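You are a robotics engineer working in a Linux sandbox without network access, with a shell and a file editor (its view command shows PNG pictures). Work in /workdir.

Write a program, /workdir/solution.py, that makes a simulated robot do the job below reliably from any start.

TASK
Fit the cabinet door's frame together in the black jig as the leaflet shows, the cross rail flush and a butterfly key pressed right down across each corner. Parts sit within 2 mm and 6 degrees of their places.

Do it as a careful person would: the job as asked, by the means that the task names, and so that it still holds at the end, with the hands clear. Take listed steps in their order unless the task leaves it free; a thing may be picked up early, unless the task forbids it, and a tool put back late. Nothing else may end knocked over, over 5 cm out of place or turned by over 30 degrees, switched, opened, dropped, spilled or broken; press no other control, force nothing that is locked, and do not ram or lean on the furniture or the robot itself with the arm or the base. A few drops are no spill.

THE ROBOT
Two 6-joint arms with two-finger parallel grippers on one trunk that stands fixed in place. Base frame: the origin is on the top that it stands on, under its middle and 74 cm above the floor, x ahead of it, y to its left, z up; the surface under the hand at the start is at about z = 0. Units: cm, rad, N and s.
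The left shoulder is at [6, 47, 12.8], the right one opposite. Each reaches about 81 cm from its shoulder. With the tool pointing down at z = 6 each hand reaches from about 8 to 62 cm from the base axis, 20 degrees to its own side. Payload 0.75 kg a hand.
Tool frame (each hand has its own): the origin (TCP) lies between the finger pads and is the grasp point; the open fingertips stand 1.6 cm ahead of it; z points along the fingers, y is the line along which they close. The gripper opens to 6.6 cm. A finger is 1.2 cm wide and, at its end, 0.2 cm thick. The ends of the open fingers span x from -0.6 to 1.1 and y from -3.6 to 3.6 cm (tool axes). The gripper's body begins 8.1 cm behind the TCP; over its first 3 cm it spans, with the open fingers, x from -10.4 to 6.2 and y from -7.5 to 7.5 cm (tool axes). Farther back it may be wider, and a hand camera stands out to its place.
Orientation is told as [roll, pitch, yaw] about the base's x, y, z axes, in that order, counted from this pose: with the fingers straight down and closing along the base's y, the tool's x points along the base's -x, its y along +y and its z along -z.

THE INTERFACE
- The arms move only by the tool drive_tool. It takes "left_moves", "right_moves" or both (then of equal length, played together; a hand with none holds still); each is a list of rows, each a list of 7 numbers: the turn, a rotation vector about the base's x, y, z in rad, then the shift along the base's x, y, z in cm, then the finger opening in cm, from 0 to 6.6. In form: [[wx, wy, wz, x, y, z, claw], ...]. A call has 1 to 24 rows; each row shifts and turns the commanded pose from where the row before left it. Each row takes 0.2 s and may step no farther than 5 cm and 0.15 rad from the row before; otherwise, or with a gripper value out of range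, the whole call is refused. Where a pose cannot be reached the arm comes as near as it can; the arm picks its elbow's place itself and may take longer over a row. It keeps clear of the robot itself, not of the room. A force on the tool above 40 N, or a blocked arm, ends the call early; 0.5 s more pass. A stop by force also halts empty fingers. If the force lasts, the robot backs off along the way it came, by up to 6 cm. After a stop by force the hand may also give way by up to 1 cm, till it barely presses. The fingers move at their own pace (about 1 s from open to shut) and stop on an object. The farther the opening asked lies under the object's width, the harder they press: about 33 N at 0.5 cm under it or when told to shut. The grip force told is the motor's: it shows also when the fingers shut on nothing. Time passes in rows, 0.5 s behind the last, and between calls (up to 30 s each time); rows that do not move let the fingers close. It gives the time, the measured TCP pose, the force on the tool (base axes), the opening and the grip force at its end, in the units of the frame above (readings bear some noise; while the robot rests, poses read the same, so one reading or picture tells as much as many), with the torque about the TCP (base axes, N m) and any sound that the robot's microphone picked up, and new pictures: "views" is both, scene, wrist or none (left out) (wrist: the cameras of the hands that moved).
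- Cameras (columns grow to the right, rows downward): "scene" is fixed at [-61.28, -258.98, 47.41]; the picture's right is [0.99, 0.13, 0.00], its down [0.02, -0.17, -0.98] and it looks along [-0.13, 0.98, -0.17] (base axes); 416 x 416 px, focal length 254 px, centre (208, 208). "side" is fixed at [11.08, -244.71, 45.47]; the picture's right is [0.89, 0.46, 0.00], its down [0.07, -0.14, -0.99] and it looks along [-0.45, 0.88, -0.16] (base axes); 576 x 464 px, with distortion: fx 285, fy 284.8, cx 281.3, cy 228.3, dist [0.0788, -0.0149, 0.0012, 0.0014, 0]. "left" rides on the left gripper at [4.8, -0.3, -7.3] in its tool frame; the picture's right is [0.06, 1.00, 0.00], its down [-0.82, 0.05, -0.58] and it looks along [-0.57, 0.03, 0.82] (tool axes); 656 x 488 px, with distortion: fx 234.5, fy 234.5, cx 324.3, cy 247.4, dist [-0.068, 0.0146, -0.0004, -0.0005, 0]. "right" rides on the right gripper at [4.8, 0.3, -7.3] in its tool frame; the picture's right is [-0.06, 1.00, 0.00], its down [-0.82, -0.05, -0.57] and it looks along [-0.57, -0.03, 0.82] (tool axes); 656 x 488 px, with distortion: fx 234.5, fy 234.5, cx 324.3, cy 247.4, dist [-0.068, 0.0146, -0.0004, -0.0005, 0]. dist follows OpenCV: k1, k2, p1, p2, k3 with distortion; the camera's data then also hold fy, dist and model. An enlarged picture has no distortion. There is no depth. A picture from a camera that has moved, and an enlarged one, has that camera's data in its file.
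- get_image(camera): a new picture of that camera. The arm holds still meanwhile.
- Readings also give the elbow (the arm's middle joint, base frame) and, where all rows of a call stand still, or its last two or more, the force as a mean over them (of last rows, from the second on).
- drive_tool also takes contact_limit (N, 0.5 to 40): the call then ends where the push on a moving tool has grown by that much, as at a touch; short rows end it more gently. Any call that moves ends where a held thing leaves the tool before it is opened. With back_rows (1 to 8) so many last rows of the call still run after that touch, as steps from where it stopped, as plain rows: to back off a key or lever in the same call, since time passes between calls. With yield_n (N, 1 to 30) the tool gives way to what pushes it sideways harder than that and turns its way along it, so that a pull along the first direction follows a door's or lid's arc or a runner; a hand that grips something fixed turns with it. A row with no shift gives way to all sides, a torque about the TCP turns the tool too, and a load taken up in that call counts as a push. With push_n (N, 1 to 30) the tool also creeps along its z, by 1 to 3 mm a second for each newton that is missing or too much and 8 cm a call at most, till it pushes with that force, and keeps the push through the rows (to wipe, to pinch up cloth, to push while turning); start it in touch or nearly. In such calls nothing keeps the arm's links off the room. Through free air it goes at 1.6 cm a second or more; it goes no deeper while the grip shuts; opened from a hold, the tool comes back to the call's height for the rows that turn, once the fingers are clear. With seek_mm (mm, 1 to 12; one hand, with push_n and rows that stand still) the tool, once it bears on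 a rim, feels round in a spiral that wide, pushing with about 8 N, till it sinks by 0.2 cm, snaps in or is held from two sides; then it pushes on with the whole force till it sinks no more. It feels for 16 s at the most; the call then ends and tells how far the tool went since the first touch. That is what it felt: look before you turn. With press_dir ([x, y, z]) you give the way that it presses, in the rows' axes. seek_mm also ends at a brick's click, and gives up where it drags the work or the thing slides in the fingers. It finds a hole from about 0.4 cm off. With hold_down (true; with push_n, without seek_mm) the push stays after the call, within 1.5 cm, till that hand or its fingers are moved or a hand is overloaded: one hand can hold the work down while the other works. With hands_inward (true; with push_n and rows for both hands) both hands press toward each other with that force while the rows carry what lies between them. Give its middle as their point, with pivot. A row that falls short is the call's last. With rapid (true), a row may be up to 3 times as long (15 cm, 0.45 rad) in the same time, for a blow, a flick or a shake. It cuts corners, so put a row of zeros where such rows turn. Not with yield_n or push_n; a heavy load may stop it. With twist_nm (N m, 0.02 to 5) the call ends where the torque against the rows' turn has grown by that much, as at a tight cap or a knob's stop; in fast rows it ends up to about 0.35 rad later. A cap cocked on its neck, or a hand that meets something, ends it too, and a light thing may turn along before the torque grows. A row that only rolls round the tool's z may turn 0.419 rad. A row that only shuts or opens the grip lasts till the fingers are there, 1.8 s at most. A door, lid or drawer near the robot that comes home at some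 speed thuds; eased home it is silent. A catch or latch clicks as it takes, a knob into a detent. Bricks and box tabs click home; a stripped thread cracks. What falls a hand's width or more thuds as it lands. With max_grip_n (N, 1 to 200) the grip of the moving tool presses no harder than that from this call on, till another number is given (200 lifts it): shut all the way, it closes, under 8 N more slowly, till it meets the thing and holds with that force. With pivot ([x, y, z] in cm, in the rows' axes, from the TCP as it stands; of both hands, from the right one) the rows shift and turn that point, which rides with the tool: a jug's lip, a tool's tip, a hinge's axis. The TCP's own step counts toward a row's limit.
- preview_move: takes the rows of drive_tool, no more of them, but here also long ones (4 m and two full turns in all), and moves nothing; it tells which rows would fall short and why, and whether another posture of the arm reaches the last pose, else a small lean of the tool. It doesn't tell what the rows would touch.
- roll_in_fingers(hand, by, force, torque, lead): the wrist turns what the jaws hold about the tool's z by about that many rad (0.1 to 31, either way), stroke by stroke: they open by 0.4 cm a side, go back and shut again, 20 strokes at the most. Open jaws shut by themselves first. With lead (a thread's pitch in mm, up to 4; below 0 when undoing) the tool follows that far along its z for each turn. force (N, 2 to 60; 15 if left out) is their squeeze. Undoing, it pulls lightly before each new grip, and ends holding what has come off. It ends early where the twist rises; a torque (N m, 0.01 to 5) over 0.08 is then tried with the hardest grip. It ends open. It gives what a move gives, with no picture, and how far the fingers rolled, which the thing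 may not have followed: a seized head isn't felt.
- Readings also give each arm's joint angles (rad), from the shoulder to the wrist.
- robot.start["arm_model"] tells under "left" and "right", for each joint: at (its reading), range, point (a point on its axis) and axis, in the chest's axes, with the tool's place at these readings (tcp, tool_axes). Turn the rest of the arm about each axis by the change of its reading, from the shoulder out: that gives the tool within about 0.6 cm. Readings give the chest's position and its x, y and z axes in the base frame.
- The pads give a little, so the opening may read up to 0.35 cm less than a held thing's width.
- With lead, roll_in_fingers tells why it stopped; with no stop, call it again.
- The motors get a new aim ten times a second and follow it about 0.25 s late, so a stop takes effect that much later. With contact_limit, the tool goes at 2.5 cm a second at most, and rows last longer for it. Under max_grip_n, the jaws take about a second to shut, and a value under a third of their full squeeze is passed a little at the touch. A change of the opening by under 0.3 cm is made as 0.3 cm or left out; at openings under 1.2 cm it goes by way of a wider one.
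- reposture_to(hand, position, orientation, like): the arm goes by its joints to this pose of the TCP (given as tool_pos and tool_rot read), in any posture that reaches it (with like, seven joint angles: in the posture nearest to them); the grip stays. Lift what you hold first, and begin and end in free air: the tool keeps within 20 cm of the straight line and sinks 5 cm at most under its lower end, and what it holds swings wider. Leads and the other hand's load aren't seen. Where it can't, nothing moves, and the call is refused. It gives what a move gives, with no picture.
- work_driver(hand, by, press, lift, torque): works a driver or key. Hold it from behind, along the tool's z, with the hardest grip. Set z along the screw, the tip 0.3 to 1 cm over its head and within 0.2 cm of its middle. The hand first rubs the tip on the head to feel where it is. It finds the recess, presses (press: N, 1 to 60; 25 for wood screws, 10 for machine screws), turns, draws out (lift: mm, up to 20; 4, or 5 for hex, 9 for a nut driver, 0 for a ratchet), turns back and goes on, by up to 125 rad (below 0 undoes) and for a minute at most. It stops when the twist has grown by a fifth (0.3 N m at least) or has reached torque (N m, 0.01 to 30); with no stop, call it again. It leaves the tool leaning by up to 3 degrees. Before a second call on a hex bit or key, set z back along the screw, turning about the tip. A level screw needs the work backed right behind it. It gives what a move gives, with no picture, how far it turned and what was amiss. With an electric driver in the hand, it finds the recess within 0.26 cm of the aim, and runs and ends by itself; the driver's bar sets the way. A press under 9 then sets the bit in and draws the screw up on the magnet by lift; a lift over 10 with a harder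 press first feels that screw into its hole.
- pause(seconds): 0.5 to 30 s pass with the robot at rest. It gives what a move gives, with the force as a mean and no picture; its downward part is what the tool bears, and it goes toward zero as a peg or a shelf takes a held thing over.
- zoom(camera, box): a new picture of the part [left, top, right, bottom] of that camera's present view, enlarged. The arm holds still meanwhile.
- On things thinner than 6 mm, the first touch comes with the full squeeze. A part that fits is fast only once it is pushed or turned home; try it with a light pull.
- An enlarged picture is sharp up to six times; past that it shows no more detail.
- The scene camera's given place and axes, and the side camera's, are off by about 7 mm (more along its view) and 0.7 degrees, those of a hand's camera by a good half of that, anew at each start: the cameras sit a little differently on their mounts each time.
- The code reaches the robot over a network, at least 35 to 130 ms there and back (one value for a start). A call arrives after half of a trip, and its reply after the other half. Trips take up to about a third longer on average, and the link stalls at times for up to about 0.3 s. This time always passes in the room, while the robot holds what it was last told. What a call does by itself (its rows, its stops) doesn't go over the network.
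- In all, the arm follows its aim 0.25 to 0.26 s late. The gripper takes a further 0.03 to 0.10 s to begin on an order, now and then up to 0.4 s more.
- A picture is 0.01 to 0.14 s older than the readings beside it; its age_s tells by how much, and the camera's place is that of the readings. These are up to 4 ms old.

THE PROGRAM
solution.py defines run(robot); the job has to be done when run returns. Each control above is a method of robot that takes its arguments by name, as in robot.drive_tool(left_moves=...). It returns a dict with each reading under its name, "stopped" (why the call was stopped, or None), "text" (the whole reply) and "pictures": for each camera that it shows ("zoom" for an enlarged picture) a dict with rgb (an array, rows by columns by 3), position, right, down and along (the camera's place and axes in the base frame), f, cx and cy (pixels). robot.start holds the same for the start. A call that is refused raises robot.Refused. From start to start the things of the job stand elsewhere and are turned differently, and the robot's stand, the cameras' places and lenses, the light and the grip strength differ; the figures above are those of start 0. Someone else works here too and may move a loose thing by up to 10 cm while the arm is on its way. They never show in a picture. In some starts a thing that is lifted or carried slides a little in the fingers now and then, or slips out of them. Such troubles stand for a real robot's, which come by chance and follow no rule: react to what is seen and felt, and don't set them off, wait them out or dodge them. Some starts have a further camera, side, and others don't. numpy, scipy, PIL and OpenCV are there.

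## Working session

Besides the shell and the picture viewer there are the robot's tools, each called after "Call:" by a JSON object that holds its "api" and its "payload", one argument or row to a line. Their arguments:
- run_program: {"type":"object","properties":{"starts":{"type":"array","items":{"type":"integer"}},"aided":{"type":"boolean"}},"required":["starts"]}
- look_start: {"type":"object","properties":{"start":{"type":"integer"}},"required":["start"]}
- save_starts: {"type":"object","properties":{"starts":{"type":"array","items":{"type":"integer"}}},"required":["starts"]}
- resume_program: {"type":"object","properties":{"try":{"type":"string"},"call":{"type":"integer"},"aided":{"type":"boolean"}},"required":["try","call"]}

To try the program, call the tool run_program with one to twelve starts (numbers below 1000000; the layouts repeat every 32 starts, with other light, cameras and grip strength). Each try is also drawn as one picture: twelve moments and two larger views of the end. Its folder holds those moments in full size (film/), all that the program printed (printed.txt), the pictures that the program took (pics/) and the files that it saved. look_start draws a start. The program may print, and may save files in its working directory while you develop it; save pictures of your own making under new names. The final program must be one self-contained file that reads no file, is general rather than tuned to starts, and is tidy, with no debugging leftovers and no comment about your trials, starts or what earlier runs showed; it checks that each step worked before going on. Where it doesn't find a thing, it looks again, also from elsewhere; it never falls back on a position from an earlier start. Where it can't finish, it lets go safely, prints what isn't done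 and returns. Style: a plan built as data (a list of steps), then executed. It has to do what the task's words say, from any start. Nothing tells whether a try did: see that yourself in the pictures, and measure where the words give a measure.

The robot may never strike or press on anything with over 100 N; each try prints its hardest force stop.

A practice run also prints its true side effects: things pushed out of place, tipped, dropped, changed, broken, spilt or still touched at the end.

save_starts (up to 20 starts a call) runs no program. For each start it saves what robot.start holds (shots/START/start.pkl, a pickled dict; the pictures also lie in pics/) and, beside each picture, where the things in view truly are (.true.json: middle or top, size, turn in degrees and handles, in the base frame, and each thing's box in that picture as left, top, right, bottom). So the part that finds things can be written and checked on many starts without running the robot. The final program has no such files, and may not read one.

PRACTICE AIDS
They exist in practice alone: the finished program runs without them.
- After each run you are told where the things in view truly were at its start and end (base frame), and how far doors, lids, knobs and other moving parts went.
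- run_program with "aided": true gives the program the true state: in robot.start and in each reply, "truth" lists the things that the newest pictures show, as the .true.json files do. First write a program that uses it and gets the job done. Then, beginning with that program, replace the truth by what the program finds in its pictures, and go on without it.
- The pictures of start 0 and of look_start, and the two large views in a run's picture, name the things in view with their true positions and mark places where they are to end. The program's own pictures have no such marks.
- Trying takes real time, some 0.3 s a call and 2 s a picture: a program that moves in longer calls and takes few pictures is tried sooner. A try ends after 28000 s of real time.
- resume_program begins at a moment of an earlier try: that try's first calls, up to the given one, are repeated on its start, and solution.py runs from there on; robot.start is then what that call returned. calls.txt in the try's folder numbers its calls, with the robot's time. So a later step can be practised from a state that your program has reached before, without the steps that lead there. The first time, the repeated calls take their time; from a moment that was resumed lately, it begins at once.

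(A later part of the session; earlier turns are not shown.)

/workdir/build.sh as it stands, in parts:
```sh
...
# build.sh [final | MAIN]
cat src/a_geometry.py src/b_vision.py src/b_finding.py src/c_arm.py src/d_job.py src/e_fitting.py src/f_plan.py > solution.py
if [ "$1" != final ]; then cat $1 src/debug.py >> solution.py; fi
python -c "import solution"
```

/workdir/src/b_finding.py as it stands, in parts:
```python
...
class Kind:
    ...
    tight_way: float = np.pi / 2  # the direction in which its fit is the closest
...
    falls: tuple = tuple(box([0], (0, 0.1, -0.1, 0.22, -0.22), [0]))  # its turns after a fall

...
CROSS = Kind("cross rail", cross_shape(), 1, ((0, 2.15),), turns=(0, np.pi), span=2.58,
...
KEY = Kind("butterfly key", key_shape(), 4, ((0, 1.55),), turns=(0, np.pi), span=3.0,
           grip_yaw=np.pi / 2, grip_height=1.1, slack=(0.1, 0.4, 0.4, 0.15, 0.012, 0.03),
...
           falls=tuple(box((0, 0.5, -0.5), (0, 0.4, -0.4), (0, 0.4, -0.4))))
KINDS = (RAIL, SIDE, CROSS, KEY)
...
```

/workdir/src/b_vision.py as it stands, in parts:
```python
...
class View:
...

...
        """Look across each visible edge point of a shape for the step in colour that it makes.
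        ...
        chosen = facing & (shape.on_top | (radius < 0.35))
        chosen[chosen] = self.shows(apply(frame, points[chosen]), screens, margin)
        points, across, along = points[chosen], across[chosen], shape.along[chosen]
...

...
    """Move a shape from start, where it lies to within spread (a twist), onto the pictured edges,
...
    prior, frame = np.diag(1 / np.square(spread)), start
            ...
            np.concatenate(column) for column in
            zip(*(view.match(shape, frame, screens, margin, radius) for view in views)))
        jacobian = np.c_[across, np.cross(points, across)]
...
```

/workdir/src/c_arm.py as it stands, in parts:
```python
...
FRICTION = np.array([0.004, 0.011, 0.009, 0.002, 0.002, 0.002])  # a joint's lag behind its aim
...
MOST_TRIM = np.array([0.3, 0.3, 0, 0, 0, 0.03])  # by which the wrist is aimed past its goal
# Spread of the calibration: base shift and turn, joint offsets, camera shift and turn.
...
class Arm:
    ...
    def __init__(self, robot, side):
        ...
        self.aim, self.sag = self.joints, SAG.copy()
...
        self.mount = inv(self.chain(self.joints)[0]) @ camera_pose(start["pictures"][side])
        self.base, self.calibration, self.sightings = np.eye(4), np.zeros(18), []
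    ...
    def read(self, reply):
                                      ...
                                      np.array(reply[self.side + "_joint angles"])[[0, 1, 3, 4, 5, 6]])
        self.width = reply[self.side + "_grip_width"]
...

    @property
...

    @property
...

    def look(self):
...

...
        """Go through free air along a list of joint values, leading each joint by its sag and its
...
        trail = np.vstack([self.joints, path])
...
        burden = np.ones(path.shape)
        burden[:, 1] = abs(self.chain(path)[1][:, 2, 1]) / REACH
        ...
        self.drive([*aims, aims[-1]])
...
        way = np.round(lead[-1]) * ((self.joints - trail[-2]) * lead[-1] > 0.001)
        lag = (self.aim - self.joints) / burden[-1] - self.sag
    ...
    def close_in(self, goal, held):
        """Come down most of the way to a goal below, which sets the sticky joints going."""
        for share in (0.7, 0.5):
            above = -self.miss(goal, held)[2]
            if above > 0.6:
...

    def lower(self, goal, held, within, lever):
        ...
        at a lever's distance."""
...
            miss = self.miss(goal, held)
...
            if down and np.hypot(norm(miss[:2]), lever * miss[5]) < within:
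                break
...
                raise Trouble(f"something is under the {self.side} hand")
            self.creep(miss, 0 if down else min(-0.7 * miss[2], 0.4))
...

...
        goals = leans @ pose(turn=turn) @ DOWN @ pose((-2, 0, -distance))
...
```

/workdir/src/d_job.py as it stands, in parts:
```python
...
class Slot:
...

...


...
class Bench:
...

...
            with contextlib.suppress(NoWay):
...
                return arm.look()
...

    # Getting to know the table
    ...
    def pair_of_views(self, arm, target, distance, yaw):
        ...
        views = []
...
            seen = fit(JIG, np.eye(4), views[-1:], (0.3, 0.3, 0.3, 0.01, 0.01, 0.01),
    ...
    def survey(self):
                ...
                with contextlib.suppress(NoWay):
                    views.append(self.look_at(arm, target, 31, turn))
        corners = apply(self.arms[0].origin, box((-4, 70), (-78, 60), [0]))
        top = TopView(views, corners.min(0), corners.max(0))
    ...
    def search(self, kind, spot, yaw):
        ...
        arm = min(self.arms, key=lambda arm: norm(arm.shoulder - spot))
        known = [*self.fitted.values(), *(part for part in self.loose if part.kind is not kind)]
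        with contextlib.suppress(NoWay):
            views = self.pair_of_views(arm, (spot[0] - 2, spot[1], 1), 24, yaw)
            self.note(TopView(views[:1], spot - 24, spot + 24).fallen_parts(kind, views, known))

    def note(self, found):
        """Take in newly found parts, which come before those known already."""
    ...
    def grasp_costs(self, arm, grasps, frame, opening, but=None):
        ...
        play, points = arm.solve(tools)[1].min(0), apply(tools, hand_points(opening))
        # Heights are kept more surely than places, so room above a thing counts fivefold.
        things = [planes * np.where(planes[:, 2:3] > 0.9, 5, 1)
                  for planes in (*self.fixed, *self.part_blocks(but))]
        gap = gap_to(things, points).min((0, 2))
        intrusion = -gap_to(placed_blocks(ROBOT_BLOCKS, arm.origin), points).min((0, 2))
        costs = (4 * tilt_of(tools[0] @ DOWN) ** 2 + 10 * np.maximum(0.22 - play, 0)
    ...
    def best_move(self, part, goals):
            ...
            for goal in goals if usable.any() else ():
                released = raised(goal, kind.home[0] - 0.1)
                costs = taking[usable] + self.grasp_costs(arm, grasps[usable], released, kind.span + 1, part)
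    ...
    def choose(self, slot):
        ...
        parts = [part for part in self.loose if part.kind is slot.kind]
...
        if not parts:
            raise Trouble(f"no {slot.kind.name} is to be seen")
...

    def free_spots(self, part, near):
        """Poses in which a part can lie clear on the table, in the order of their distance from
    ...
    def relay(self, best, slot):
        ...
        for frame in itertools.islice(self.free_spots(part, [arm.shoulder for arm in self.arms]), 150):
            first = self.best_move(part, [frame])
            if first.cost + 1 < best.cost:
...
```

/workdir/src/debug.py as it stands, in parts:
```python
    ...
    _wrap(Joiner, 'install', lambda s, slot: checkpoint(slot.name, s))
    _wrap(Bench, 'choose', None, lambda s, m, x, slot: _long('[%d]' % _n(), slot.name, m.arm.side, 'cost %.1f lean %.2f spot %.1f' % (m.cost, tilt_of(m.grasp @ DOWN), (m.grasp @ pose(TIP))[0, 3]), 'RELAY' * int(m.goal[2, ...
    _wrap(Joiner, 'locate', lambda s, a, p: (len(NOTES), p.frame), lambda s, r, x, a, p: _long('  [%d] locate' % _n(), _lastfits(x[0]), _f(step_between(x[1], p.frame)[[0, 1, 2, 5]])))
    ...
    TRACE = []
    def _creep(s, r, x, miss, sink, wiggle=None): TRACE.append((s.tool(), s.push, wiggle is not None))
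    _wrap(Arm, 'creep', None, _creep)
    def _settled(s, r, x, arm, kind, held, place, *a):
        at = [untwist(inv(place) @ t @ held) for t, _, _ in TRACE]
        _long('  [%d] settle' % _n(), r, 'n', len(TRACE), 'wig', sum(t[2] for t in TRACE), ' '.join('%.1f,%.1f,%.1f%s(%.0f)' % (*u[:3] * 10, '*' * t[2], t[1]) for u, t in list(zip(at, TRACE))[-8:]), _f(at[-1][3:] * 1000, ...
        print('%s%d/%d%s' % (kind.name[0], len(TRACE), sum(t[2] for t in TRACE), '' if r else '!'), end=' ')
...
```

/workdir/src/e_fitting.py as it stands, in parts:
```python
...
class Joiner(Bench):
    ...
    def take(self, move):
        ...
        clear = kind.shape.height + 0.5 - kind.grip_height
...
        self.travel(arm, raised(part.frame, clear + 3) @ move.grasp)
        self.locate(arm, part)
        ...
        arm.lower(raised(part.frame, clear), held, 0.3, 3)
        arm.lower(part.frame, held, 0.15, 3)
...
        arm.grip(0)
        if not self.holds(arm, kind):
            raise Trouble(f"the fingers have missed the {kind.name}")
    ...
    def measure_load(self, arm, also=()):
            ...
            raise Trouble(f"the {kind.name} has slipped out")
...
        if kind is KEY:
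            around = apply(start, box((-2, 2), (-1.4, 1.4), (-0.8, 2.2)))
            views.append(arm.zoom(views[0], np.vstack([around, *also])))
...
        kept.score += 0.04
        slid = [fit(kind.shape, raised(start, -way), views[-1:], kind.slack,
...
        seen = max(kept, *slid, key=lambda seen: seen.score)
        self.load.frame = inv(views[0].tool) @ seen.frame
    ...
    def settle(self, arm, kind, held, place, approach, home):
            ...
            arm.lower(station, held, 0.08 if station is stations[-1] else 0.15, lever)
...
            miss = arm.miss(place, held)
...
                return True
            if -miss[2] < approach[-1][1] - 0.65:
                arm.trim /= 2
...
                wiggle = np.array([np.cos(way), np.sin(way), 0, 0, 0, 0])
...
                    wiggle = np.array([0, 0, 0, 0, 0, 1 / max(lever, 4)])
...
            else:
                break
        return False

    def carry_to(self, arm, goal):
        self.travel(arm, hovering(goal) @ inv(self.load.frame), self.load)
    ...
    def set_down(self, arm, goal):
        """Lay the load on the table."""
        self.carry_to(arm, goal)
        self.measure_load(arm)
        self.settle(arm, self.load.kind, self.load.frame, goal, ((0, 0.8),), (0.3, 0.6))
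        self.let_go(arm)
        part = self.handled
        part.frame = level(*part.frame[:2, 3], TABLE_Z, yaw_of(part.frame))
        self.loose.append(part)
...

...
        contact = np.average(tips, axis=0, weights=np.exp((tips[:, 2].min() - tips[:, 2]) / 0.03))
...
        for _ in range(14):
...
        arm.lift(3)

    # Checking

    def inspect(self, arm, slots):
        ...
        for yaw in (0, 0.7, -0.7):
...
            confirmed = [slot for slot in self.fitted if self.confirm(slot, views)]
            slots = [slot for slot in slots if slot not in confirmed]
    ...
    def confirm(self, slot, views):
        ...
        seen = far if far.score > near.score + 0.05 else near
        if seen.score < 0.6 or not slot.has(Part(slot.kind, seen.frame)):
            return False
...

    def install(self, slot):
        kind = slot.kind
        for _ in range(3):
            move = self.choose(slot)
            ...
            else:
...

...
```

```bash
cd /workdir && cp -r src tmp/src_037 && python - <<'EOF'
import re
def sub(path, old, new):
    s=open(path).read(); assert s.count(old)==1, (path, s.count(old), old); open(path,'w').write(s.replace(old,new))
V,F,A,J,E='src/b_vision.py','src/b_finding.py','src/c_arm.py','src/d_job.py','src/e_fitting.py'
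# finger margin
sub(V,'def match(self, shape, frame, screens, radius):','def match(self, shape, frame, screens, margin, radius):')
sub(V,'self.shows(apply(frame, points[chosen]), screens)','self.shows(apply(frame, points[chosen]), screens, margin)')
sub(V,'''def fit(shape, start, views, spread, radii, screens=()):
    """Move a shape from start, where it lies to within spread (a twist), onto the pictured edges,
    looking for them within each of the radii in turn."""''','''def fit(shape, start, views, spread, radii, screens=(), margin=0.25):
    """Move a shape from start, where it lies to within spread (a twist), onto the pictured edges,
    looking for them within each of the radii in turn, but not within margin of the fingers."""''')
sub(V,'view.match(shape, frame, screens, radius)','view.match(shape, frame, screens, margin, radius)')
sub('src/debug.py','''def fit(shape, start, views, spread, radii, screens=()):
    f = _fit(shape, start, views, spread, radii, screens)''','''def fit(shape, start, views, spread, radii, screens=(), margin=0.25):
    f = _fit(shape, start, views, spread, radii, screens, margin)''')
sub(E,'''        start = views[0].tool @ self.load.frame
        if kind is KEY:
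            around = apply(start, box((-2, 2), (-1.4, 1.4), (-0.8, 2.2)))
            views.append(arm.zoom(views[0], np.vstack([around, *also])))
        kept = fit(kind.shape, start, views[-1:], kind.slack, (0.12, 0.1, 0.07))
        kept.score += 0.04
        slid = [fit(kind.shape, raised(start, -way), views[-1:], kind.slack,
                    (0.5, 0.3, 0.2, 0.1, 0.07)) for way in (0, 0.5)]
''','''        start, margin = views[0].tool @ self.load.frame, 0.25
        if kind is KEY:
            around = apply(start, box((-2, 2), (-1.4, 1.4), (-0.8, 2.2)))
            views.append(arm.zoom(views[0], np.vstack([around, *also])))
            margin = -0.1  # its ends, right at the pads, tell how far off it is
        kept = fit(kind.shape, start, views[-1:], kind.slack, (0.12, 0.1, 0.07), margin=margin)
        kept.score += 0.04
        slid = [fit(kind.shape, raised(start, -way), views[-1:], kind.slack,
                    (0.5, 0.3, 0.2, 0.1, 0.07), margin=margin) for way in (0, 0.5)]
''')
# pushes in newtons
sub(A,'''MOST_TRIM =''','''STIFFNESS = 25000  # of the big joints, in N cm per rad
MOST_TRIM =''')
sub(A,'''        self.trim, self.pushed = np.zeros(6), 0.0
        self.mount''','''        self.trim, self.pushed, self.idle_force = np.zeros(6), 0.0, 0.0
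        self.mount''')
sub(A,'''        self.width = reply[self.side + "_grip_width"]
''','''        self.width = reply[self.side + "_grip_width"]
        self.force = reply[self.side + "_contact_force"][2]

    @property
    def give(self):
        """By how much the tool yields to each newton from below."""
        return np.square(self.chain(self.joints)[1][2]).sum() / STIFFNESS

    @property
    def push(self):
        """How hard the tool bears down. Friction can feign that in the force as read and in the
        way that the tool has failed to make, so both have to tell of it."""
        return min(self.force - self.idle_force + 1, self.pushed / self.give)
''')
sub(A,'''    def follow(self, path):
        """Go through free air along a list of joint values, leading each joint by its sag and its
        friction. Where the joints end up tells more about the sag."""
        trail = np.vstack([self.joints, path])
        lead = np.tanh(np.diff(trail, axis=0) / 0.002)
''','''    def follow(self, path, trend=0):
        """Go through free air along a list of joint values, leading each joint by its sag and its
        friction, ready to go on by trend. Where the joints end up tells more about the sag."""
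        trail = np.vstack([self.joints, path])
        lead = np.tanh((np.diff(trail, axis=0) + trend) / 0.002)
''')
sub(A,'''        self.trim, self.pushed = np.zeros(6), 0.0
        way =''','''        self.trim, self.pushed, self.idle_force = np.zeros(6), 0.0, np.clip(self.force, 0, 5)
        way =''')
sub(A,'''        for share in (0.7, 0.5):
            above = -self.miss(goal, held)[2]
            if above > 0.6:
                self.follow(self.solve(raised(goal, share * above) @ inv(held))[0][None])
''','''        for share in (0.7, 0.5):
            above = -self.miss(goal, held)[2]
            if above > 0.6:
                here, below = self.solve(raised(goal, share * above - np.array([0, 1.5])) @ inv(held))[0]
                self.follow(here[None], below - here)
''')
sub(A,'''        for _ in range(14):
            miss = self.miss(goal, held)
            down = -miss[2] < (0.12 if self.pushed < 1.3 else 0.5)
            if down and np.hypot(norm(miss[:2]), lever * miss[5]) < within:
                break
            if self.pushed > 2.4:
''','''        for _ in range(16):
            miss = self.miss(goal, held)
            down = -miss[2] < (0.12 if self.push < 6 else 0.5)
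            if down and np.hypot(norm(miss[:2]), lever * miss[5]) < within:
                break
            if self.push > 16:
''')
s=open(A).read(); i=s.index('    def viewpoint(')
open(A,'w').write(s[:i]+'''    def viewpoints(self, target, distance, turn, slant):
        """Poses within reach, turned from straight down, that show target. The first are those
        that lean outwards by slant."""
        away = target - self.shoulder
        lean, way = np.array(box(np.arange(0, 1.1, 0.1), (0, 1, -1, 2, -2, np.pi))).T
        heading = np.arctan2(away[1], away[0]) + way
        leans = pose(target, lean[:, None] * np.c_[np.sin(heading), -np.cos(heading), 0 * lean])
        goals = leans @ pose(turn=turn) @ DOWN @ pose((-2, 0, -distance))
        goals = goals[np.argsort(abs(lean - slant) + 0.15 * abs(way))]
        return goals[self.solve(goals)[1] > AMPLE_PLAY]
''')
sub(J,'''    def look_at(self, arm, target, distance, turn=(0, 0, 0), lean=0):
        self.travel(arm, arm.viewpoint(np.array(target, float), distance, turn, lean))
        return arm.look()
''','''    def look_at(self, arm, target, distance, turn=(0, 0, 0), slant=0):
        goals = arm.viewpoints(np.array(target, float), distance, turn, slant)
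        gaps = gap_to(self.obstacles(arm), apply(goals, hand_points(OPEN))).min(1)
        for goal in goals[gaps > 1.5][:5]:
            with contextlib.suppress(NoWay):
                self.travel(arm, goal)
                return arm.look()
        raise NoWay(f"the {arm.side} arm finds no place to look from")
''')
sub(J,'''        for lean in (0, 0.8):
            views.append(self.look_at(arm, target, distance, (0, 0, yaw), lean))''','''        for slant in (0, 0.8):
            views.append(self.look_at(arm, target, distance, (0, 0, yaw), slant))''')
sub(J,'''                views.append(self.look_at(arm, target, 31, turn))
''','''                with contextlib.suppress(NoWay):
                    views.append(self.look_at(arm, target, 31, turn))
''')
sub(J,'''        views = self.pair_of_views(arm, (spot[0] - 2, spot[1], 1), 24, yaw)
        known = [*self.fitted.values(), *(part for part in self.loose if part.kind is not kind)]
        self.note(TopView(views[:1], spot - 24, spot + 24).fallen_parts(kind, views, known))
''','''        known = [*self.fitted.values(), *(part for part in self.loose if part.kind is not kind)]
        with contextlib.suppress(NoWay):
            views = self.pair_of_views(arm, (spot[0] - 2, spot[1], 1), 24, yaw)
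            self.note(TopView(views[:1], spot - 24, spot + 24).fallen_parts(kind, views, known))
''')
# entered parts
sub(J,'''    def has_at(self, frame):
        """Whether a part of its kind is in place at frame, as far as a camera can tell."""
        points = self.kind.shape.points
        errors = apply(frame, points) - apply(np.array(self.places), points)
        return (np.maximum(norm(errors[..., :2], axis=2), abs(errors[..., 2])).max(1) < 0.32).any()
''','''    def has(self, part, proud=0.0):
        """Whether a part is in this place, as far as a camera can tell, or that much above it."""
        errors = part.points - apply(np.array(self.places), part.kind.shape.points)
        errors[..., 2] -= np.clip(errors[..., 2], 0, proud)
        worst = np.maximum(norm(errors[..., :2], axis=2), abs(errors[..., 2])).max(1)
        return part.kind is self.kind and worst.min() < 0.32
''')
sub(J,'raised(goal, kind.home - 0.1)','raised(goal, kind.home[0] - 0.1)')
sub(F,'''    home: float = 0.18         # the height over its place from which it may be let go
''','''    home: tuple = (0.18, 0.3)  # how far over its place it may be let go, at first and at last
    proud: float = 0           # how far it may stand out of its place for a press to take it home
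''')
sub(F,'grip_spots=(0, -1.5, 1.5, -3, 3), tight_way=0)','grip_spots=(0, -1.5, 1.5, -3, 3), tight_way=0, home=(0.18, 0.7), proud=1.1)')
sub(F,'tight_way=0, home=0.7, falls=','tight_way=0, home=(0.7, 0.8), proud=0.65,\n           falls=')
sub(E,'''        arm.opening, self.handled = kind.span + 1.4, part
''','''        arm.opening, self.handled = kind.span + 1.4, None
''')
sub(E,'''        arm.lower(part.frame, held, 0.15, 3)
        arm.grip(0)
''','''        arm.lower(part.frame, held, 0.15, 3)
        self.handled = part
        arm.grip(0)
''')
s=open(E).read(); i=s.index('        arm.pushed, stalls = min'); j=s.index('    def carry_to')
open(E,'w').write(s[:i]+'''        arm.pushed, wiggles, stalls = min(arm.pushed, 0.2), 0, 0
        for _ in range(40):
            miss = arm.miss(place, held)
            low = -miss[2] < np.interp(wiggles, (2, 8), home)
            if low and (arm.pushed > 0.3 or arm.push > 4):
                return True
            if -miss[2] < approach[-1][1] - 0.65:
                arm.trim /= 2
            if low or arm.push < 3.5:
                arm.creep(miss, max(0.25, 2 * arm.give))
            elif stalls < 12:
                way = yaw_of(place) + kind.tight_way + 1.2 * (wiggles - wiggles // 3)
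                wiggle = np.array([np.cos(way), np.sin(way), 0, 0, 0, 0])
                if wiggles % 3 == 2:
                    wiggle = np.array([0, 0, 0, 0, 0, 1 / max(lever, 4)])
                arm.creep(miss, 1.2 * arm.give * (arm.push < 10), min(0.25 + 0.04 * stalls, 0.6) * wiggle)
                wiggles += 1
                stalls += arm.miss(place, held)[2] < miss[2] + 0.15
            else:
                break
        return False

'''+s[j:])
sub(E,'((0, 0.8),), 0.3)','((0, 0.8),), (0.3, 0.6))')
s=open(E).read(); i=s.index('    def press('); j=s.index('    # Checking')
open(E,'w').write(s[:i]+'''    def press(self, arm, kind, place, grasp):
        """Press a part right down with the fingertips, one to either side of its middle."""
        tool, opening = place @ grasp, kind.span / 2 + 0.1
        tips = apply(tool, np.vstack([finger_corners(opening, side)[:4] for side in (1, -1)]))
        contact = np.average(tips, axis=0, weights=np.exp((tips[:, 2].min() - tips[:, 2]) / 0.03))
        tool[:3, 3] += place[:3, 3] + UP * kind.shape.height - contact
        held, over = inv(tool) @ place, raised(place, kind.proud + 0.2)
        arm.grip(opening)
        arm.close_in(over, held)
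        arm.lower(over, held, 0.2, 1)
        for _ in range(14):
            if arm.push < 18:
                arm.creep(arm.miss(place, held), np.clip(5 * arm.give, 0.3, 0.7))
        arm.lift(3)

'''+s[j:])
sub(E,'''            views = self.pair_of_views(arm, (-3, 0, 1), 21, yaw)
''','''            middle = np.mean([slot.frame[:3, 3] for slot in slots], axis=0)
            views = self.pair_of_views(arm, middle / 2 + (-3, 0, 1), 21, yaw)
''')
sub(E,'not slot.has_at(seen.frame)','not slot.has(Part(slot.kind, seen.frame))')
s=open(E).read(); i=s.index('    def install('); j=s.index('    def check_all')
open(E,'w').write(s[:i]+'''    def install(self, slot):
        kind = slot.kind
        for _ in range(3):
            move = self.choose(slot)
            if slot.has(move.part, kind.proud):
                self.travel(move.arm, hovering(move.goal) @ move.grasp)
                self.loose.remove(move.part)
                self.fitted[slot], place = Part(kind, move.goal), move.goal
            elif move.goal[2, 3] > TABLE_Z:
                self.take(move)
                place = self.seat(move.arm, slot, move.goal)
            else:
                self.take(move)
                self.set_down(move.arm, move.goal)
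                continue
            if kind.proud:
                self.press(move.arm, kind, place, move.grasp)
            return self.inspect(move.arm, [slot])
        raise Trouble(f"the {kind.name} stays out of reach")

'''+s[j:])
sub(E,'''                if self.holds(arm, self.load.kind):
                    self.put_away(arm)
''','''                entered = any(slot.has(self.handled, slot.kind.proud) for slot in SLOTS)
                if self.holds(arm, self.load.kind) and not entered:
                    self.put_away(arm)
''')
sub(E,'''            if arm.pushed < 1.8:
                arm.creep(np.zeros(6), 0.5)''','''            if arm.push < 6:
                arm.creep(np.zeros(6), 0.4)''')
sub(J,'''        parts = [part for part in parts if part.frame[2, 3] > TABLE_Z + 0.4] or parts
''','''        parts = ([part for part in parts if slot.has(part, slot.kind.proud)]
                 or [part for part in parts if part.frame[2, 3] > TABLE_Z + 0.4] or parts)
''')
sub('src/debug.py',"TRACE.append((s.tool(), s.pushed, wiggle is not None))","TRACE.append((s.tool(), s.push, wiggle is not None))")
sub('src/debug.py',"' '.join('%.1f,%.1f,%.1f%s' % (*u[:3] * 10, '*' * t[2])","' '.join('%.1f,%.1f,%.1f%s(%.0f)' % (*u[:3] * 10, '*' * t[2], t[1])")
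EOF
./build.sh && python tmp/p1.py 12 14 29 30
```

```text
12 [27.  1.] 57s sander 9.0 L0.3 L0.3 FAIL R0.0 L0.0 R2.4/// R2.0// none none
14 [36. -5.] 9s sander 8.1 L2.2// L0.4/ R2.3// R0.0 L1.9// R2.3/// R1.2/ FAIL none
29 [31.  9.] 33s sander 9.0 L0.3 FAIL ~R1.0 L0.0 R0.0 L0.0 ~R1.0 L0.0 ~R1.0 L0.0 R0.8 none
30 [37. -2.] 37s sander 9.0 L1.8// FAIL ~R1.0 L0.0 R0.0 L1.1/ R3.3//// R2.9/// R0.0 none
```

```bash
cd /workdir && python - <<'EOF'
def sub(path, old, new):
    s=open(path).read(); assert s.count(old)==1, (path, s.count(old), old); open(path,'w').write(s.replace(old,new))
J,E='src/d_job.py','src/e_fitting.py'
sub(J,'''        parts = ([part for part in parts if slot.has(part, slot.kind.proud)]
                 or [part for part in parts if part.frame[2, 3] > TABLE_Z + 0.4] or parts)
''','''        parts = [part for part in parts if part.frame[2, 3] > TABLE_Z + 0.4] or parts
''')
s=open(E).read(); i=s.index('    def install('); j=s.index('    def check_all')
open(E,'w').write(s[:i]+'''    def install(self, slot):
        for part in self.loose:
            if slot.has(part, slot.kind.proud):
                return self.finish(slot, part)
        for _ in range(3):
            move = self.choose(slot)
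            self.take(move)
            if move.goal[2, 3] > TABLE_Z:
                place = self.seat(move.arm, slot, move.goal)
                if slot.kind.proud:
                    self.press(move.arm, slot.kind, place, move.grasp)
                return self.inspect(move.arm, [slot])
            self.set_down(move.arm, move.goal)
        raise Trouble(f"the {slot.kind.name} stays out of reach")

    def finish(self, slot, part):
        """Go on with a part that is found to have entered its place."""
        self.loose.remove(part)
        self.fitted[slot] = Part(part.kind, slot.frame)
        grasps, over = grasps_of(part.kind)[0], raised(slot.frame, THICKNESS)
        costs = np.array([self.grasp_costs(arm, grasps, over, part.kind.span) for arm in self.arms])
        hand, grasp = np.unravel_index(costs.argmin(), costs.shape)
        arm = self.arms[hand]
        if part.kind.proud:
            grasp = pose((-(grasps[grasp] @ TIP)[0], 0, 0)) @ grasps[grasp]
            self.travel(arm, hovering(slot.frame) @ grasp)
            self.press(arm, part.kind, slot.frame, grasp)
        self.inspect(arm, [slot])

'''+s[j:])
sub(E,'''            grasp = pose((-(grasps[grasp] @ TIP)[0], 0, 0)) @ grasps[grasp]
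            self.travel(arm, hovering(slot.frame) @ grasp)
            self.press(arm, part.kind, slot.frame, grasp)
''','''            self.travel(arm, hovering(slot.frame) @ grasps[grasp])
            self.press(arm, part.kind, slot.frame, grasps[grasp])
''')
EOF
./build.sh && cat > tmp/p2.py <<'EOF'
import sys; sys.path[:0]=['tmp']
from p1 import *
s=int(sys.argv[1]); b,j=bench(s); B=b.arms[0].base
for p in b.loose: print(p.kind.name,S.apply(S.inv(B),p.frame[:3,3])[0].round(1),np.degrees(S.yaw_of(S.inv(B)@p.frame)).round())
for slot in S.SLOTS:
    if not [p for p in b.loose if p.kind is slot.kind]: continue
    for k in range(3):
        try: m=b.choose(slot)
        except S.Trouble:
            for part in [p for p in b.loose if p.kind is slot.kind]:
                print('FAIL',slot.name,S.apply(S.inv(B),part.frame[:3,3])[0].round(1)); kind=part.kind; G,_=S.grasps_of(kind)
                for arm in b.arms:
                    tools=S.raised(part.frame@G,np.array([[0],[S.HOVER-part.frame[2,3]]])); play=arm.solve(tools)[1].min(0); P=S.apply(tools,S.hand_points(kind.span+1.4))
                    things=[pl*np.where(pl[:,2:3]>.9,5,1) for pl in (*b.fixed,*b.part_blocks(part))]; g=S.gaps_to(things,P).min((1,3)); intr=-S.gap_to(S.placed_blocks(S.ROBOT_BLOCKS,arm.origin),P).min((0,2))
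                    ok=play>0; print(' ',arm.side,'reach',ok.sum(),[(round(play[i],2),round(g[:,i].min(),2),int(g[:,i].argmin()),round(intr[i],1)) for i in np.argsort(-np.minimum(g.min(0),.3)-np.minimum(play,.1)*9)[:4]])
            sys.exit()
        m.part.frame=m.goal
        if m.goal[2,3]>-1: b.loose.remove(m.part); b.fitted[slot]=m.part; break
EOF
for s in 12 14 29 30; do echo == $s; python tmp/p2.py $s | sed 's/np.float64//g'; done
```

```text
== 12
long rail [17.7 20.4  0. ] -1.0
long rail [18.9 26.4  0. ] -1.0
short side [ 46.3 -32.4   0. ] -69.0
short side [ 21.1 -20.9   0. ] -6.0
cross rail [31.4 38.7  0. ] 23.0
butterfly key [ 22.5 -37.5   0. ] 92.0
butterfly key [ 29.6 -47.4   0. ] -82.0
FAIL left side [ 46.3 -32.4   0. ]
  left reach 0 [((-1.0), (3.75), 0, (-23.2)), ((-1.0), (3.75), 0, (-23.2)), ((-1.0), (2.96), 14, (-23.3)), ((-1.0), (3.75), 0, (-23.1))]
  right reach 90 [((0.42), (3.75), 0, (-23.2)), ((0.41), (3.75), 0, (-23.2)), ((0.42), (2.96), 14, (-23.3)), ((0.41), (3.75), 0, (-23.1))]
FAIL left side [ 21.1 -20.9   0. ]
  left reach 0 [((-1.0), (3.71), 11, (-9.7)), ((-1.0), (3.75), 11, (-10.1)), ((-1.0), (3.68), 11, (-9.2)), ((-1.0), (3.75), 0, (-10.5))]
  right reach 90 [((0.36), (3.71), 11, (-9.7)), ((0.41), (3.75), 11, (-10.1)), ((0.34), (3.68), 11, (-9.2)), ((0.46), (3.75), 0, (-10.5))]
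== 14
long rail [37.2 18.4  0. ] -0.0
long rail [29.3 24.2  0. ] 179.0
short side [ 28.8 -30.    0. ] -83.0
short side [ 16.8 -19.8   0. ] -63.0
cross rail [29.1 34.7  0. ] 156.0
butterfly key [ 22.  -38.9   0. ] 35.0
butterfly key [ 39.  -31.5   0. ] -53.0
butterfly key [ 62.1 -33.8   0. ] 62.0
FAIL far right key [ 62.1 -33.8   0. ]
  left reach 0 [((-1.0), (-0.3), 14, (-40.7)), ((-1.0), (-0.63), 14, (-40.4)), ((-1.0), (-1.0), 14, (-39.5)), ((-1.0), (-1.36), 14, (-39.5))]
  right reach 10 [((0.07), (-3.12), 14, (-36.3)), ((0.22), (-3.89), 14, (-34.5)), ((0.16), (-3.9), 14, (-35.0)), ((0.28), (-3.98), 14, (-32.2))]
== 29
long rail [27.6 21.5  0. ] -11.0
long rail [29.4 33.6  0. ] -1.0
short side [ 27.2 -20.7   0. ] 12.0
short side [ 32.6 -31.3   0. ] -3.0
cross rail [38.3 42.8  0. ] 28.0
butterfly key [ 24.6 -43.5   0. ] -35.0
butterfly key [ 23.3 -37.2   0. ] -66.0
butterfly key [ 39.9 -39.5   0. ] 53.0
FAIL near rail [27.6 21.5  0. ]
  left reach 108 [((0.38), (-0.75), 1, (-11.4)), ((0.37), (-0.75), 1, (-11.3)), ((0.39), (-0.75), 1, (-12.8)), ((0.39), (-0.75), 1, (-13.9))]
  right reach 0 [((-1.0), (-0.75), 1, (-11.4)), ((-1.0), (-0.75), 1, (-11.3)), ((-1.0), (-0.75), 1, (-12.8)), ((-1.0), (-0.75), 1, (-13.9))]
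== 30
long rail [31.2 14.3  0. ] 4.0
long rail [32.8 23.   0. ] -179.0
short side [ 10.8 -14.3   0. ] 11.0
short side [ 38.2 -37.    0. ] -173.0
cross rail [44.8 30.6  0. ] -165.0
butterfly key [ 25.1 -38.8   0. ] -119.0
butterfly key [ 38.8 -50.8   0. ] 75.0
butterfly key [ 56.8 -45.1   0. ] 143.0
FAIL near rail [31.2 14.3  0. ]
  left reach 108 [((0.38), (-0.64), 1, (-4.9)), ((0.38), (-0.64), 1, (-4.3)), ((0.44), (-0.75), 1, (-19.2)), ((0.43), (-0.75), 1, (-15.0))]
  right reach 0 [((-1.0), (-0.64), 1, (-4.9)), ((-1.0), (-0.64), 1, (-4.3)), ((-1.0), (-0.75), 1, (-19.2)), ((-1.0), (-0.75), 1, (-15.0))]
```

```bash
cd /workdir && python - <<'EOF'
def sub(path, old, new):
    s=open(path).read(); assert s.count(old)==1, (path, s.count(old), old); open(path,'w').write(s.replace(old,new))
J,E,G='src/d_job.py','src/e_fitting.py','src/a_geometry.py'
sub(G,'''def gaps_to(blocks, points):''','''def flattened(blocks, factor):
    """The same blocks, for gaps in which the room above them counts so many times over."""
    return [planes * np.where(planes[:, 2:3] > 0.9, factor, 1) for planes in blocks]


def gaps_to(blocks, points):''')
sub(J,'''        # Heights are kept more surely than places, so room above a thing counts fivefold.
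        things = [planes * np.where(planes[:, 2:3] > 0.9, 5, 1)
                  for planes in (*self.fixed, *self.part_blocks(but))]
        gap = gap_to(things, points).min((0, 2))
''','''        gap = gap_to(flattened([*self.fixed, *self.part_blocks(but)], 5), points).min((0, 2))
''')
s=open(J).read(); i=s.index('    def free_spots('); j=s.index('            first = self.best_move')
open(J,'w').write(s[:i]+'''    def free_spots(self, part, near, also=()):
        """Poses in which a part can lie clear, on the table or at the spots also, in the order of
        their distance from the farthest of the points near."""
        arm = self.arms[0]
        obstacles = flattened(self.obstacles(arm, part), 20)
        table = apply(arm.origin, box(np.arange(15, 51, 5), np.arange(-55, 56, 5), [0]))
        spots = [*((x, y, TABLE_Z) for x, y, _ in table), *also]
        for spot in sorted(spots, key=lambda spot: norm(np.subtract(spot, near), axis=1).max()):
            for yaw in np.arange(4 * (3 - len(part.kind.turns))) * np.pi / 4:
                frame = level(*spot, yaw)
                if gap_to(obstacles, Part(part.kind, raised(frame, 0.1)).points).min() > 1:
                    yield frame

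    def relay(self, best, slot):
        """Look for a cheaper way that sets the part down once, on the table or the jig's floor."""
        part, shoulders = best.part, [arm.shoulder for arm in self.arms]
        for frame in itertools.islice(self.free_spots(part, shoulders, box([0], (0, 5, -5), [0])), 150):
'''+s[j:])
sub(E,'''            if move.goal[2, 3] > TABLE_Z:
''','''            if slot.has(Part(slot.kind, move.goal)):
''')
sub(E,'''        """Lay the load on the table."""
''','')
sub(E,'level(*part.frame[:2, 3], TABLE_Z, yaw_of(part.frame))','level(*part.frame[:2, 3], goal[2, 3], yaw_of(part.frame))')
sub('src/debug.py',"'RELAY' * int(m.goal[2, 3] < -1)","'RELAY ' + _f(m.goal[:3, 3], 0) if not slot.has(Part(slot.kind, m.goal)) else ''")
sub('tmp/p1.py',"fin=abs(m.goal[2,3]-S.TABLE_Z)>.1","fin=slot.has(S.Part(slot.kind,m.goal))")
sub('tmp/p1.py',"'' if fin else '~'","'' if fin else '~' if m.goal[2,3]<-1 else '^'")
EOF
./build.sh && python tmp/p1.py 12 0 1 29 30
```

```text
12 [27.  1.] 3s sander 9.0 L0.3 L0.3 ^R1.0 L0.0 R0.0 L0.0 R2.4/// R2.0// none none
0 [37. -3.] 4s sander 6.7 L2.0// L0.4/ ~R1.0 L0.0 R0.0 L1.5// R2.8/// R2.1// R0.0 R0.7//
1 [31.  0.] 4s sander 9.0 L0.5/ L0.3 ~R1.0 L0.0 R0.0 L0.0 R2.7/// R2.6/// R0.0 R0.2/
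29 [31.  9.] 34s sander 9.0 L0.3 FAIL ~R1.0 L0.0 R0.0 L0.0 ~R1.0 L0.0 ~R1.0 L0.0 R0.8 none
30 [37. -2.] 37s sander 9.0 L1.8// FAIL ~R1.0 L0.0 R0.0 L1.1/ R3.3//// R2.9/// R0.0 none
```

Call:
{"api": "run_program", "payload": {
  "starts": [0,2,12,14],
  "aided": true
}}

```text
start 0: the program ran to its end; ended at 6 s after 6 calls; force stops 0; side effects: none; picture: runs/038_start0/film.png
truly, at the start (base frame, cm): long maple rail middle [34.6, 17.5, 0.9], turned 175.0 degrees; long maple rail middle [37.6, 25.2, 0.9], turned 1.0 degrees; short maple side middle [28.0, -26.0, 0.9], turned -5.0 degrees; short maple side middle [39.4, -33.7, 0.9], turned 172.0 degrees; walnut cross rail middle [28.7, 37.5, 0.9], turned 178.0 degrees; walnut butterfly key middle [25.3, -38.2, 1.0], turned 110.0 degrees; walnut butterfly key middle [22.2, -44.6, 1.0], turned 51.0 degrees; walnut butterfly key middle [35.6, -47.4, 1.0], turned 120.0 degrees; walnut butterfly key middle [43.2, -39.6, 1.0], turned 5.0 degrees; cabinet door leaflet middle [62.0, -3.3, 13.3], turned -89.0 degrees
truly, at the end (base frame, cm): long maple rail middle [34.6, 17.5, 0.9], turned 175.0 degrees; long maple rail middle [37.6, 25.2, 0.9], turned 1.0 degrees; short maple side middle [28.0, -26.0, 0.9], turned -5.0 degrees; short maple side middle [39.4, -33.7, 0.9], turned 172.0 degrees; walnut cross rail middle [28.7, 37.5, 0.9], turned 178.0 degrees; walnut butterfly key middle [25.3, -38.2, 1.0], turned 110.0 degrees; walnut butterfly key middle [22.2, -44.6, 1.0], turned 51.0 degrees; walnut butterfly key middle [35.6, -47.4, 1.0], turned 120.0 degrees; walnut butterfly key middle [43.2, -39.6, 1.0], turned 5.0 degrees; cabinet door leaflet middle [62.0, -3.3, 13.3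], turned -89.0 degrees
Traceback (most recent call last):
  File "solution.py", line 1486, in run
    try: _run(rec)
         ~~~~^^^^^
  File "solution.py", line 1436, in run
    step.action(joiner)
    ~~~~~~~~~~~^^^^^^^^
  File "solution.py", line 969, in find_jig
    score, jig = spot_jig(self.look_at(arm, target, 30), target)
                          ~~~~~~~~~~~~^^^^^^^^^^^^^^^^^
  File "solution.py", line 954, in look_at
    goals = arm.viewpoints(np.array(target, float), distance, turn, slant)
  File "solution.py", line 870, in viewpoints
    lean, way = np.array(box(np.arange(0, 1.1, 0.1), (0, 1, -1, 2, -2, np.pi))).T
                         ~~~^^^^^^^^^^^^^^^^^^^^^^^^^^^^^^^^^^^^^^^^^^^^^^^^^^
TypeError: box() missing 1 required positional argument: 'zs'
calls 6 real 2 s, cpu 0 s

start 2: the program ran to its end; ended at 6 s after 6 calls; force stops 0; side effects: none; picture: runs/038_start2/film.png
truly, at the start (base frame, cm): long maple rail middle [27.1, -5.9, 0.9], turned 0.0 degrees; long maple rail middle [21.4, 5.0, 0.9], turned -162.0 degrees; short maple side middle [15.5, -28.2, 0.9], turned -121.0 degrees; short maple side middle [13.0, -66.7, 0.9], turned 167.0 degrees; walnut cross rail middle [45.0, 12.9, 0.9], turned 149.0 degrees; walnut butterfly key middle [33.4, -54.3, 1.0], turned 80.0 degrees; walnut butterfly key middle [16.2, -55.3, 1.0], turned 68.0 degrees; walnut butterfly key middle [51.8, -69.8, 1.0], turned -156.0 degrees; walnut butterfly key middle [45.1, -46.2, 1.0], turned -95.0 degrees; new sanding sleeve middle [31.0, 23.5, 3.8], turned -90.0 degrees; cabinet door leaflet middle [61.7, -27.1, 13.3], turned -87.0 degrees; worn sanding sleeve middle [38.0, 41.0, 12.4], turned -90.0 degrees
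truly, at the end (base frame, cm): long maple rail middle [27.1, -5.9, 0.9], turned 0.0 degrees; long maple rail middle [21.4, 5.0, 0.9], turned -162.0 degrees; short maple side middle [15.5, -28.2, 0.9], turned -121.0 degrees; short maple side middle [13.0, -66.7, 0.9], turned 167.0 degrees; walnut cross rail middle [45.0, 12.9, 0.9], turned 149.0 degrees; walnut butterfly key middle [33.4, -54.3, 1.0], turned 80.0 degrees; walnut butterfly key middle [16.2, -55.3, 1.0], turned 68.0 degrees; walnut butterfly key middle [45.1, -46.2, 1.0], turned -95.0 degrees; new sanding sleeve middle [31.0, 23.5, 3.8], turned -90.0 degrees; cabinet door leaflet middle [61.7, -27.1, 13.3], turned -87.0 degrees; worn sanding sleeve middle [38.0, 41.0, 12.4], turned -90.0 degrees
Traceback (most recent call last):
  File "solution.py", line 1486, in run
    try: _run(rec)
         ~~~~^^^^^
  File "solution.py", line 1436, in run
    step.action(joiner)
    ~~~~~~~~~~~^^^^^^^^
  File "solution.py", line 969, in find_jig
    score, jig = spot_jig(self.look_at(arm, target, 30), target)
                          ~~~~~~~~~~~~^^^^^^^^^^^^^^^^^
  File "solution.py", line 954, in look_at
    goals = arm.viewpoints(np.array(target, float), distance, turn, slant)
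  File "solution.py", line 870, in viewpoints
    lean, way = np.array(box(np.arange(0, 1.1, 0.1), (0, 1, -1, 2, -2, np.pi))).T
                         ~~~^^^^^^^^^^^^^^^^^^^^^^^^^^^^^^^^^^^^^^^^^^^^^^^^^^
TypeError: box() missing 1 required positional argument: 'zs'
calls 6 real 2 s, cpu 0 s

start 12: the program ran to its end; ended at 6 s after 6 calls; force stops 0; side effects: none; picture: runs/038_start12/film.png
truly, at the start (base frame, cm): long maple rail middle [17.7, 20.4, 0.9], turned -1.0 degrees; long maple rail middle [18.9, 26.4, 0.9], turned -1.0 degrees; short maple side middle [46.3, -32.4, 0.9], turned -69.0 degrees; short maple side middle [21.1, -20.9, 0.9], turned -6.0 degrees; walnut cross rail middle [31.4, 38.7, 0.9], turned 23.0 degrees; walnut butterfly key middle [22.5, -37.5, 1.0], turned 92.0 degrees; walnut butterfly key middle [29.6, -47.4, 1.0], turned -82.0 degrees; cabinet door leaflet middle [51.6, 1.1, 13.3], turned -88.0 degrees
truly, at the end (base frame, cm): long maple rail middle [17.7, 20.4, 0.9], turned -1.0 degrees; long maple rail middle [18.9, 26.4, 0.9], turned -1.0 degrees; short maple side middle [46.3, -32.4, 0.9], turned -69.0 degrees; short maple side middle [21.1, -20.9, 0.9], turned -6.0 degrees; walnut cross rail middle [31.4, 38.7, 0.9], turned 23.0 degrees; walnut butterfly key middle [22.5, -37.5, 1.0], turned 92.0 degrees; walnut butterfly key middle [29.6, -47.4, 1.0], turned -82.0 degrees; cabinet door leaflet middle [51.6, 1.1, 13.3], turned -88.0 degrees
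Traceback (most recent call last):
  File "solution.py", line 1486, in run
    try: _run(rec)
         ~~~~^^^^^
  File "solution.py", line 1436, in run
    step.action(joiner)
    ~~~~~~~~~~~^^^^^^^^
  File "solution.py", line 969, in find_jig
    score, jig = spot_jig(self.look_at(arm, target, 30), target)
                          ~~~~~~~~~~~~^^^^^^^^^^^^^^^^^
  File "solution.py", line 954, in look_at
    goals = arm.viewpoints(np.array(target, float), distance, turn, slant)
  File "solution.py", line 870, in viewpoints
    lean, way = np.array(box(np.arange(0, 1.1, 0.1), (0, 1, -1, 2, -2, np.pi))).T
                         ~~~^^^^^^^^^^^^^^^^^^^^^^^^^^^^^^^^^^^^^^^^^^^^^^^^^^
TypeError: box() missing 1 required positional argument: 'zs'
calls 6 real 2 s, cpu 0 s

start 14: the program ran to its end; ended at 6 s after 6 calls; force stops 0; side effects: none; picture: runs/038_start14/film.png
truly, at the start (base frame, cm): long maple rail middle [37.2, 18.4, 0.9], turned 0.0 degrees; long maple rail middle [29.3, 24.2, 0.9], turned 179.0 degrees; short maple side middle [28.8, -30.0, 0.9], turned -83.0 degrees; short maple side middle [16.8, -19.8, 0.9], turned -63.0 degrees; walnut cross rail middle [29.1, 34.7, 0.9], turned 156.0 degrees; walnut butterfly key middle [22.0, -38.9, 1.0], turned 35.0 degrees; walnut butterfly key middle [39.0, -31.5, 1.0], turned -53.0 degrees; walnut butterfly key middle [62.1, -33.8, 1.0], turned 62.0 degrees; cabinet door leaflet middle [61.6, -6.5, 13.3], turned -88.0 degrees; new sanding sleeve middle [31.0, 43.5, 3.8], turned -90.0 degrees
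truly, at the end (base frame, cm): long maple rail middle [37.2, 18.4, 0.9], turned 0.0 degrees; long maple rail middle [29.3, 24.2, 0.9], turned 179.0 degrees; short maple side middle [28.8, -30.0, 0.9], turned -83.0 degrees; short maple side middle [16.8, -19.8, 0.9], turned -63.0 degrees; walnut cross rail middle [29.1, 34.7, 0.9], turned 156.0 degrees; walnut butterfly key middle [22.0, -38.9, 1.0], turned 35.0 degrees; walnut butterfly key middle [39.0, -31.5, 1.0], turned -53.0 degrees; walnut butterfly key middle [62.1, -33.8, 1.0], turned 62.0 degrees; cabinet door leaflet middle [61.6, -6.5, 13.3], turned -88.0 degrees; new sanding sleeve middle [31.0, 43.5, 3.8], turned -90.0 degrees
Traceback (most recent call last):
  File "solution.py", line 1486, in run
    try: _run(rec)
         ~~~~^^^^^
  File "solution.py", line 1436, in run
    step.action(joiner)
    ~~~~~~~~~~~^^^^^^^^
  File "solution.py", line 969, in find_jig
    score, jig = spot_jig(self.look_at(arm, target, 30), target)
                          ~~~~~~~~~~~~^^^^^^^^^^^^^^^^^
  File "solution.py", line 954, in look_at
    goals = arm.viewpoints(np.array(target, float), distance, turn, slant)
  File "solution.py", line 870, in viewpoints
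    lean, way = np.array(box(np.arange(0, 1.1, 0.1), (0, 1, -1, 2, -2, np.pi))).T
                         ~~~^^^^^^^^^^^^^^^^^^^^^^^^^^^^^^^^^^^^^^^^^^^^^^^^^^
TypeError: box() missing 1 required positional argument: 'zs'
calls 6 real 2 s, cpu 0 s
```

```bash
cd /workdir && python - <<'EOF'
def sub(path, old, new):
    s=open(path).read(); assert s.count(old)==1, (path, s.count(old), old); open(path,'w').write(s.replace(old,new))
sub('src/a_geometry.py','''def box(xs, ys, zs):
    return list(itertools.product(xs, ys, zs))''','''def box(*values):
    """All combinations of the values given for each axis."""
    return list(itertools.product(*values))''')
EOF
cat > tmp/replay.py <<'EOF'
"""replay.py RUN: feed a logged run's replies to the program, to catch crashes"""
import sys,os; sys.path[:0]=['tmp']
from lg import *; import solution as S
L=load(sys.argv[1]); st=dict(L['start']); st['pictures']=pickle.load(open('shots/%d/start.pkl'%(int(L['dir'].split('start')[1])%32),'rb'))['pictures']
files={k:os.path.abspath(v) for k,v in L['file'].items()}
class R:
    start=st; i=-1
    class Refused(Exception): pass
    def __getattr__(s,name):
        def call(**kw):
            log=L['log']
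            if name in('get_image','zoom'):
                s.i=next((j for j in range(s.i+1,len(log)) if log[j][0]==name),None)
                if s.i is None: print('END OF LOG'); os._exit(0)
                r=dict(log[s.i][2]); r['pictures']={c:dict(p,rgb=np.array(Image.open(files[s.i+1]).convert('RGB'))) for c,p in r['pictures'].items()}
                if name=='get_image' and kw['camera'] not in r['pictures']: print('OUT OF STEP at',s.i); sys.stdout.flush(); os._exit(0)
                return r
            if s.i+1<len(log) and log[s.i+1][0] not in('get_image','zoom'): s.i+=1
            return next(log[j][2] for j in range(s.i,-1,-1) if log[j][0] not in('get_image','zoom'))
        return call
os.makedirs('tmp/replay',exist_ok=True); os.chdir('tmp/replay'); os.system('rm -f *'); S.run(R())
EOF
./build.sh && time python -u tmp/replay.py 037_start1
```

```text
[71] survey llsscbbbb tall 2 cal [6, 6]
l9/0 l10/1 s9/0 [187] Setback in 'fit the left side': the short side is no longer where it was
[229] survey sscbbbb tall 2 cal [10, 6]
OUT OF STEP at 231
real	0m19.609s
user	0m22.975s
sys	0m0.460s
```

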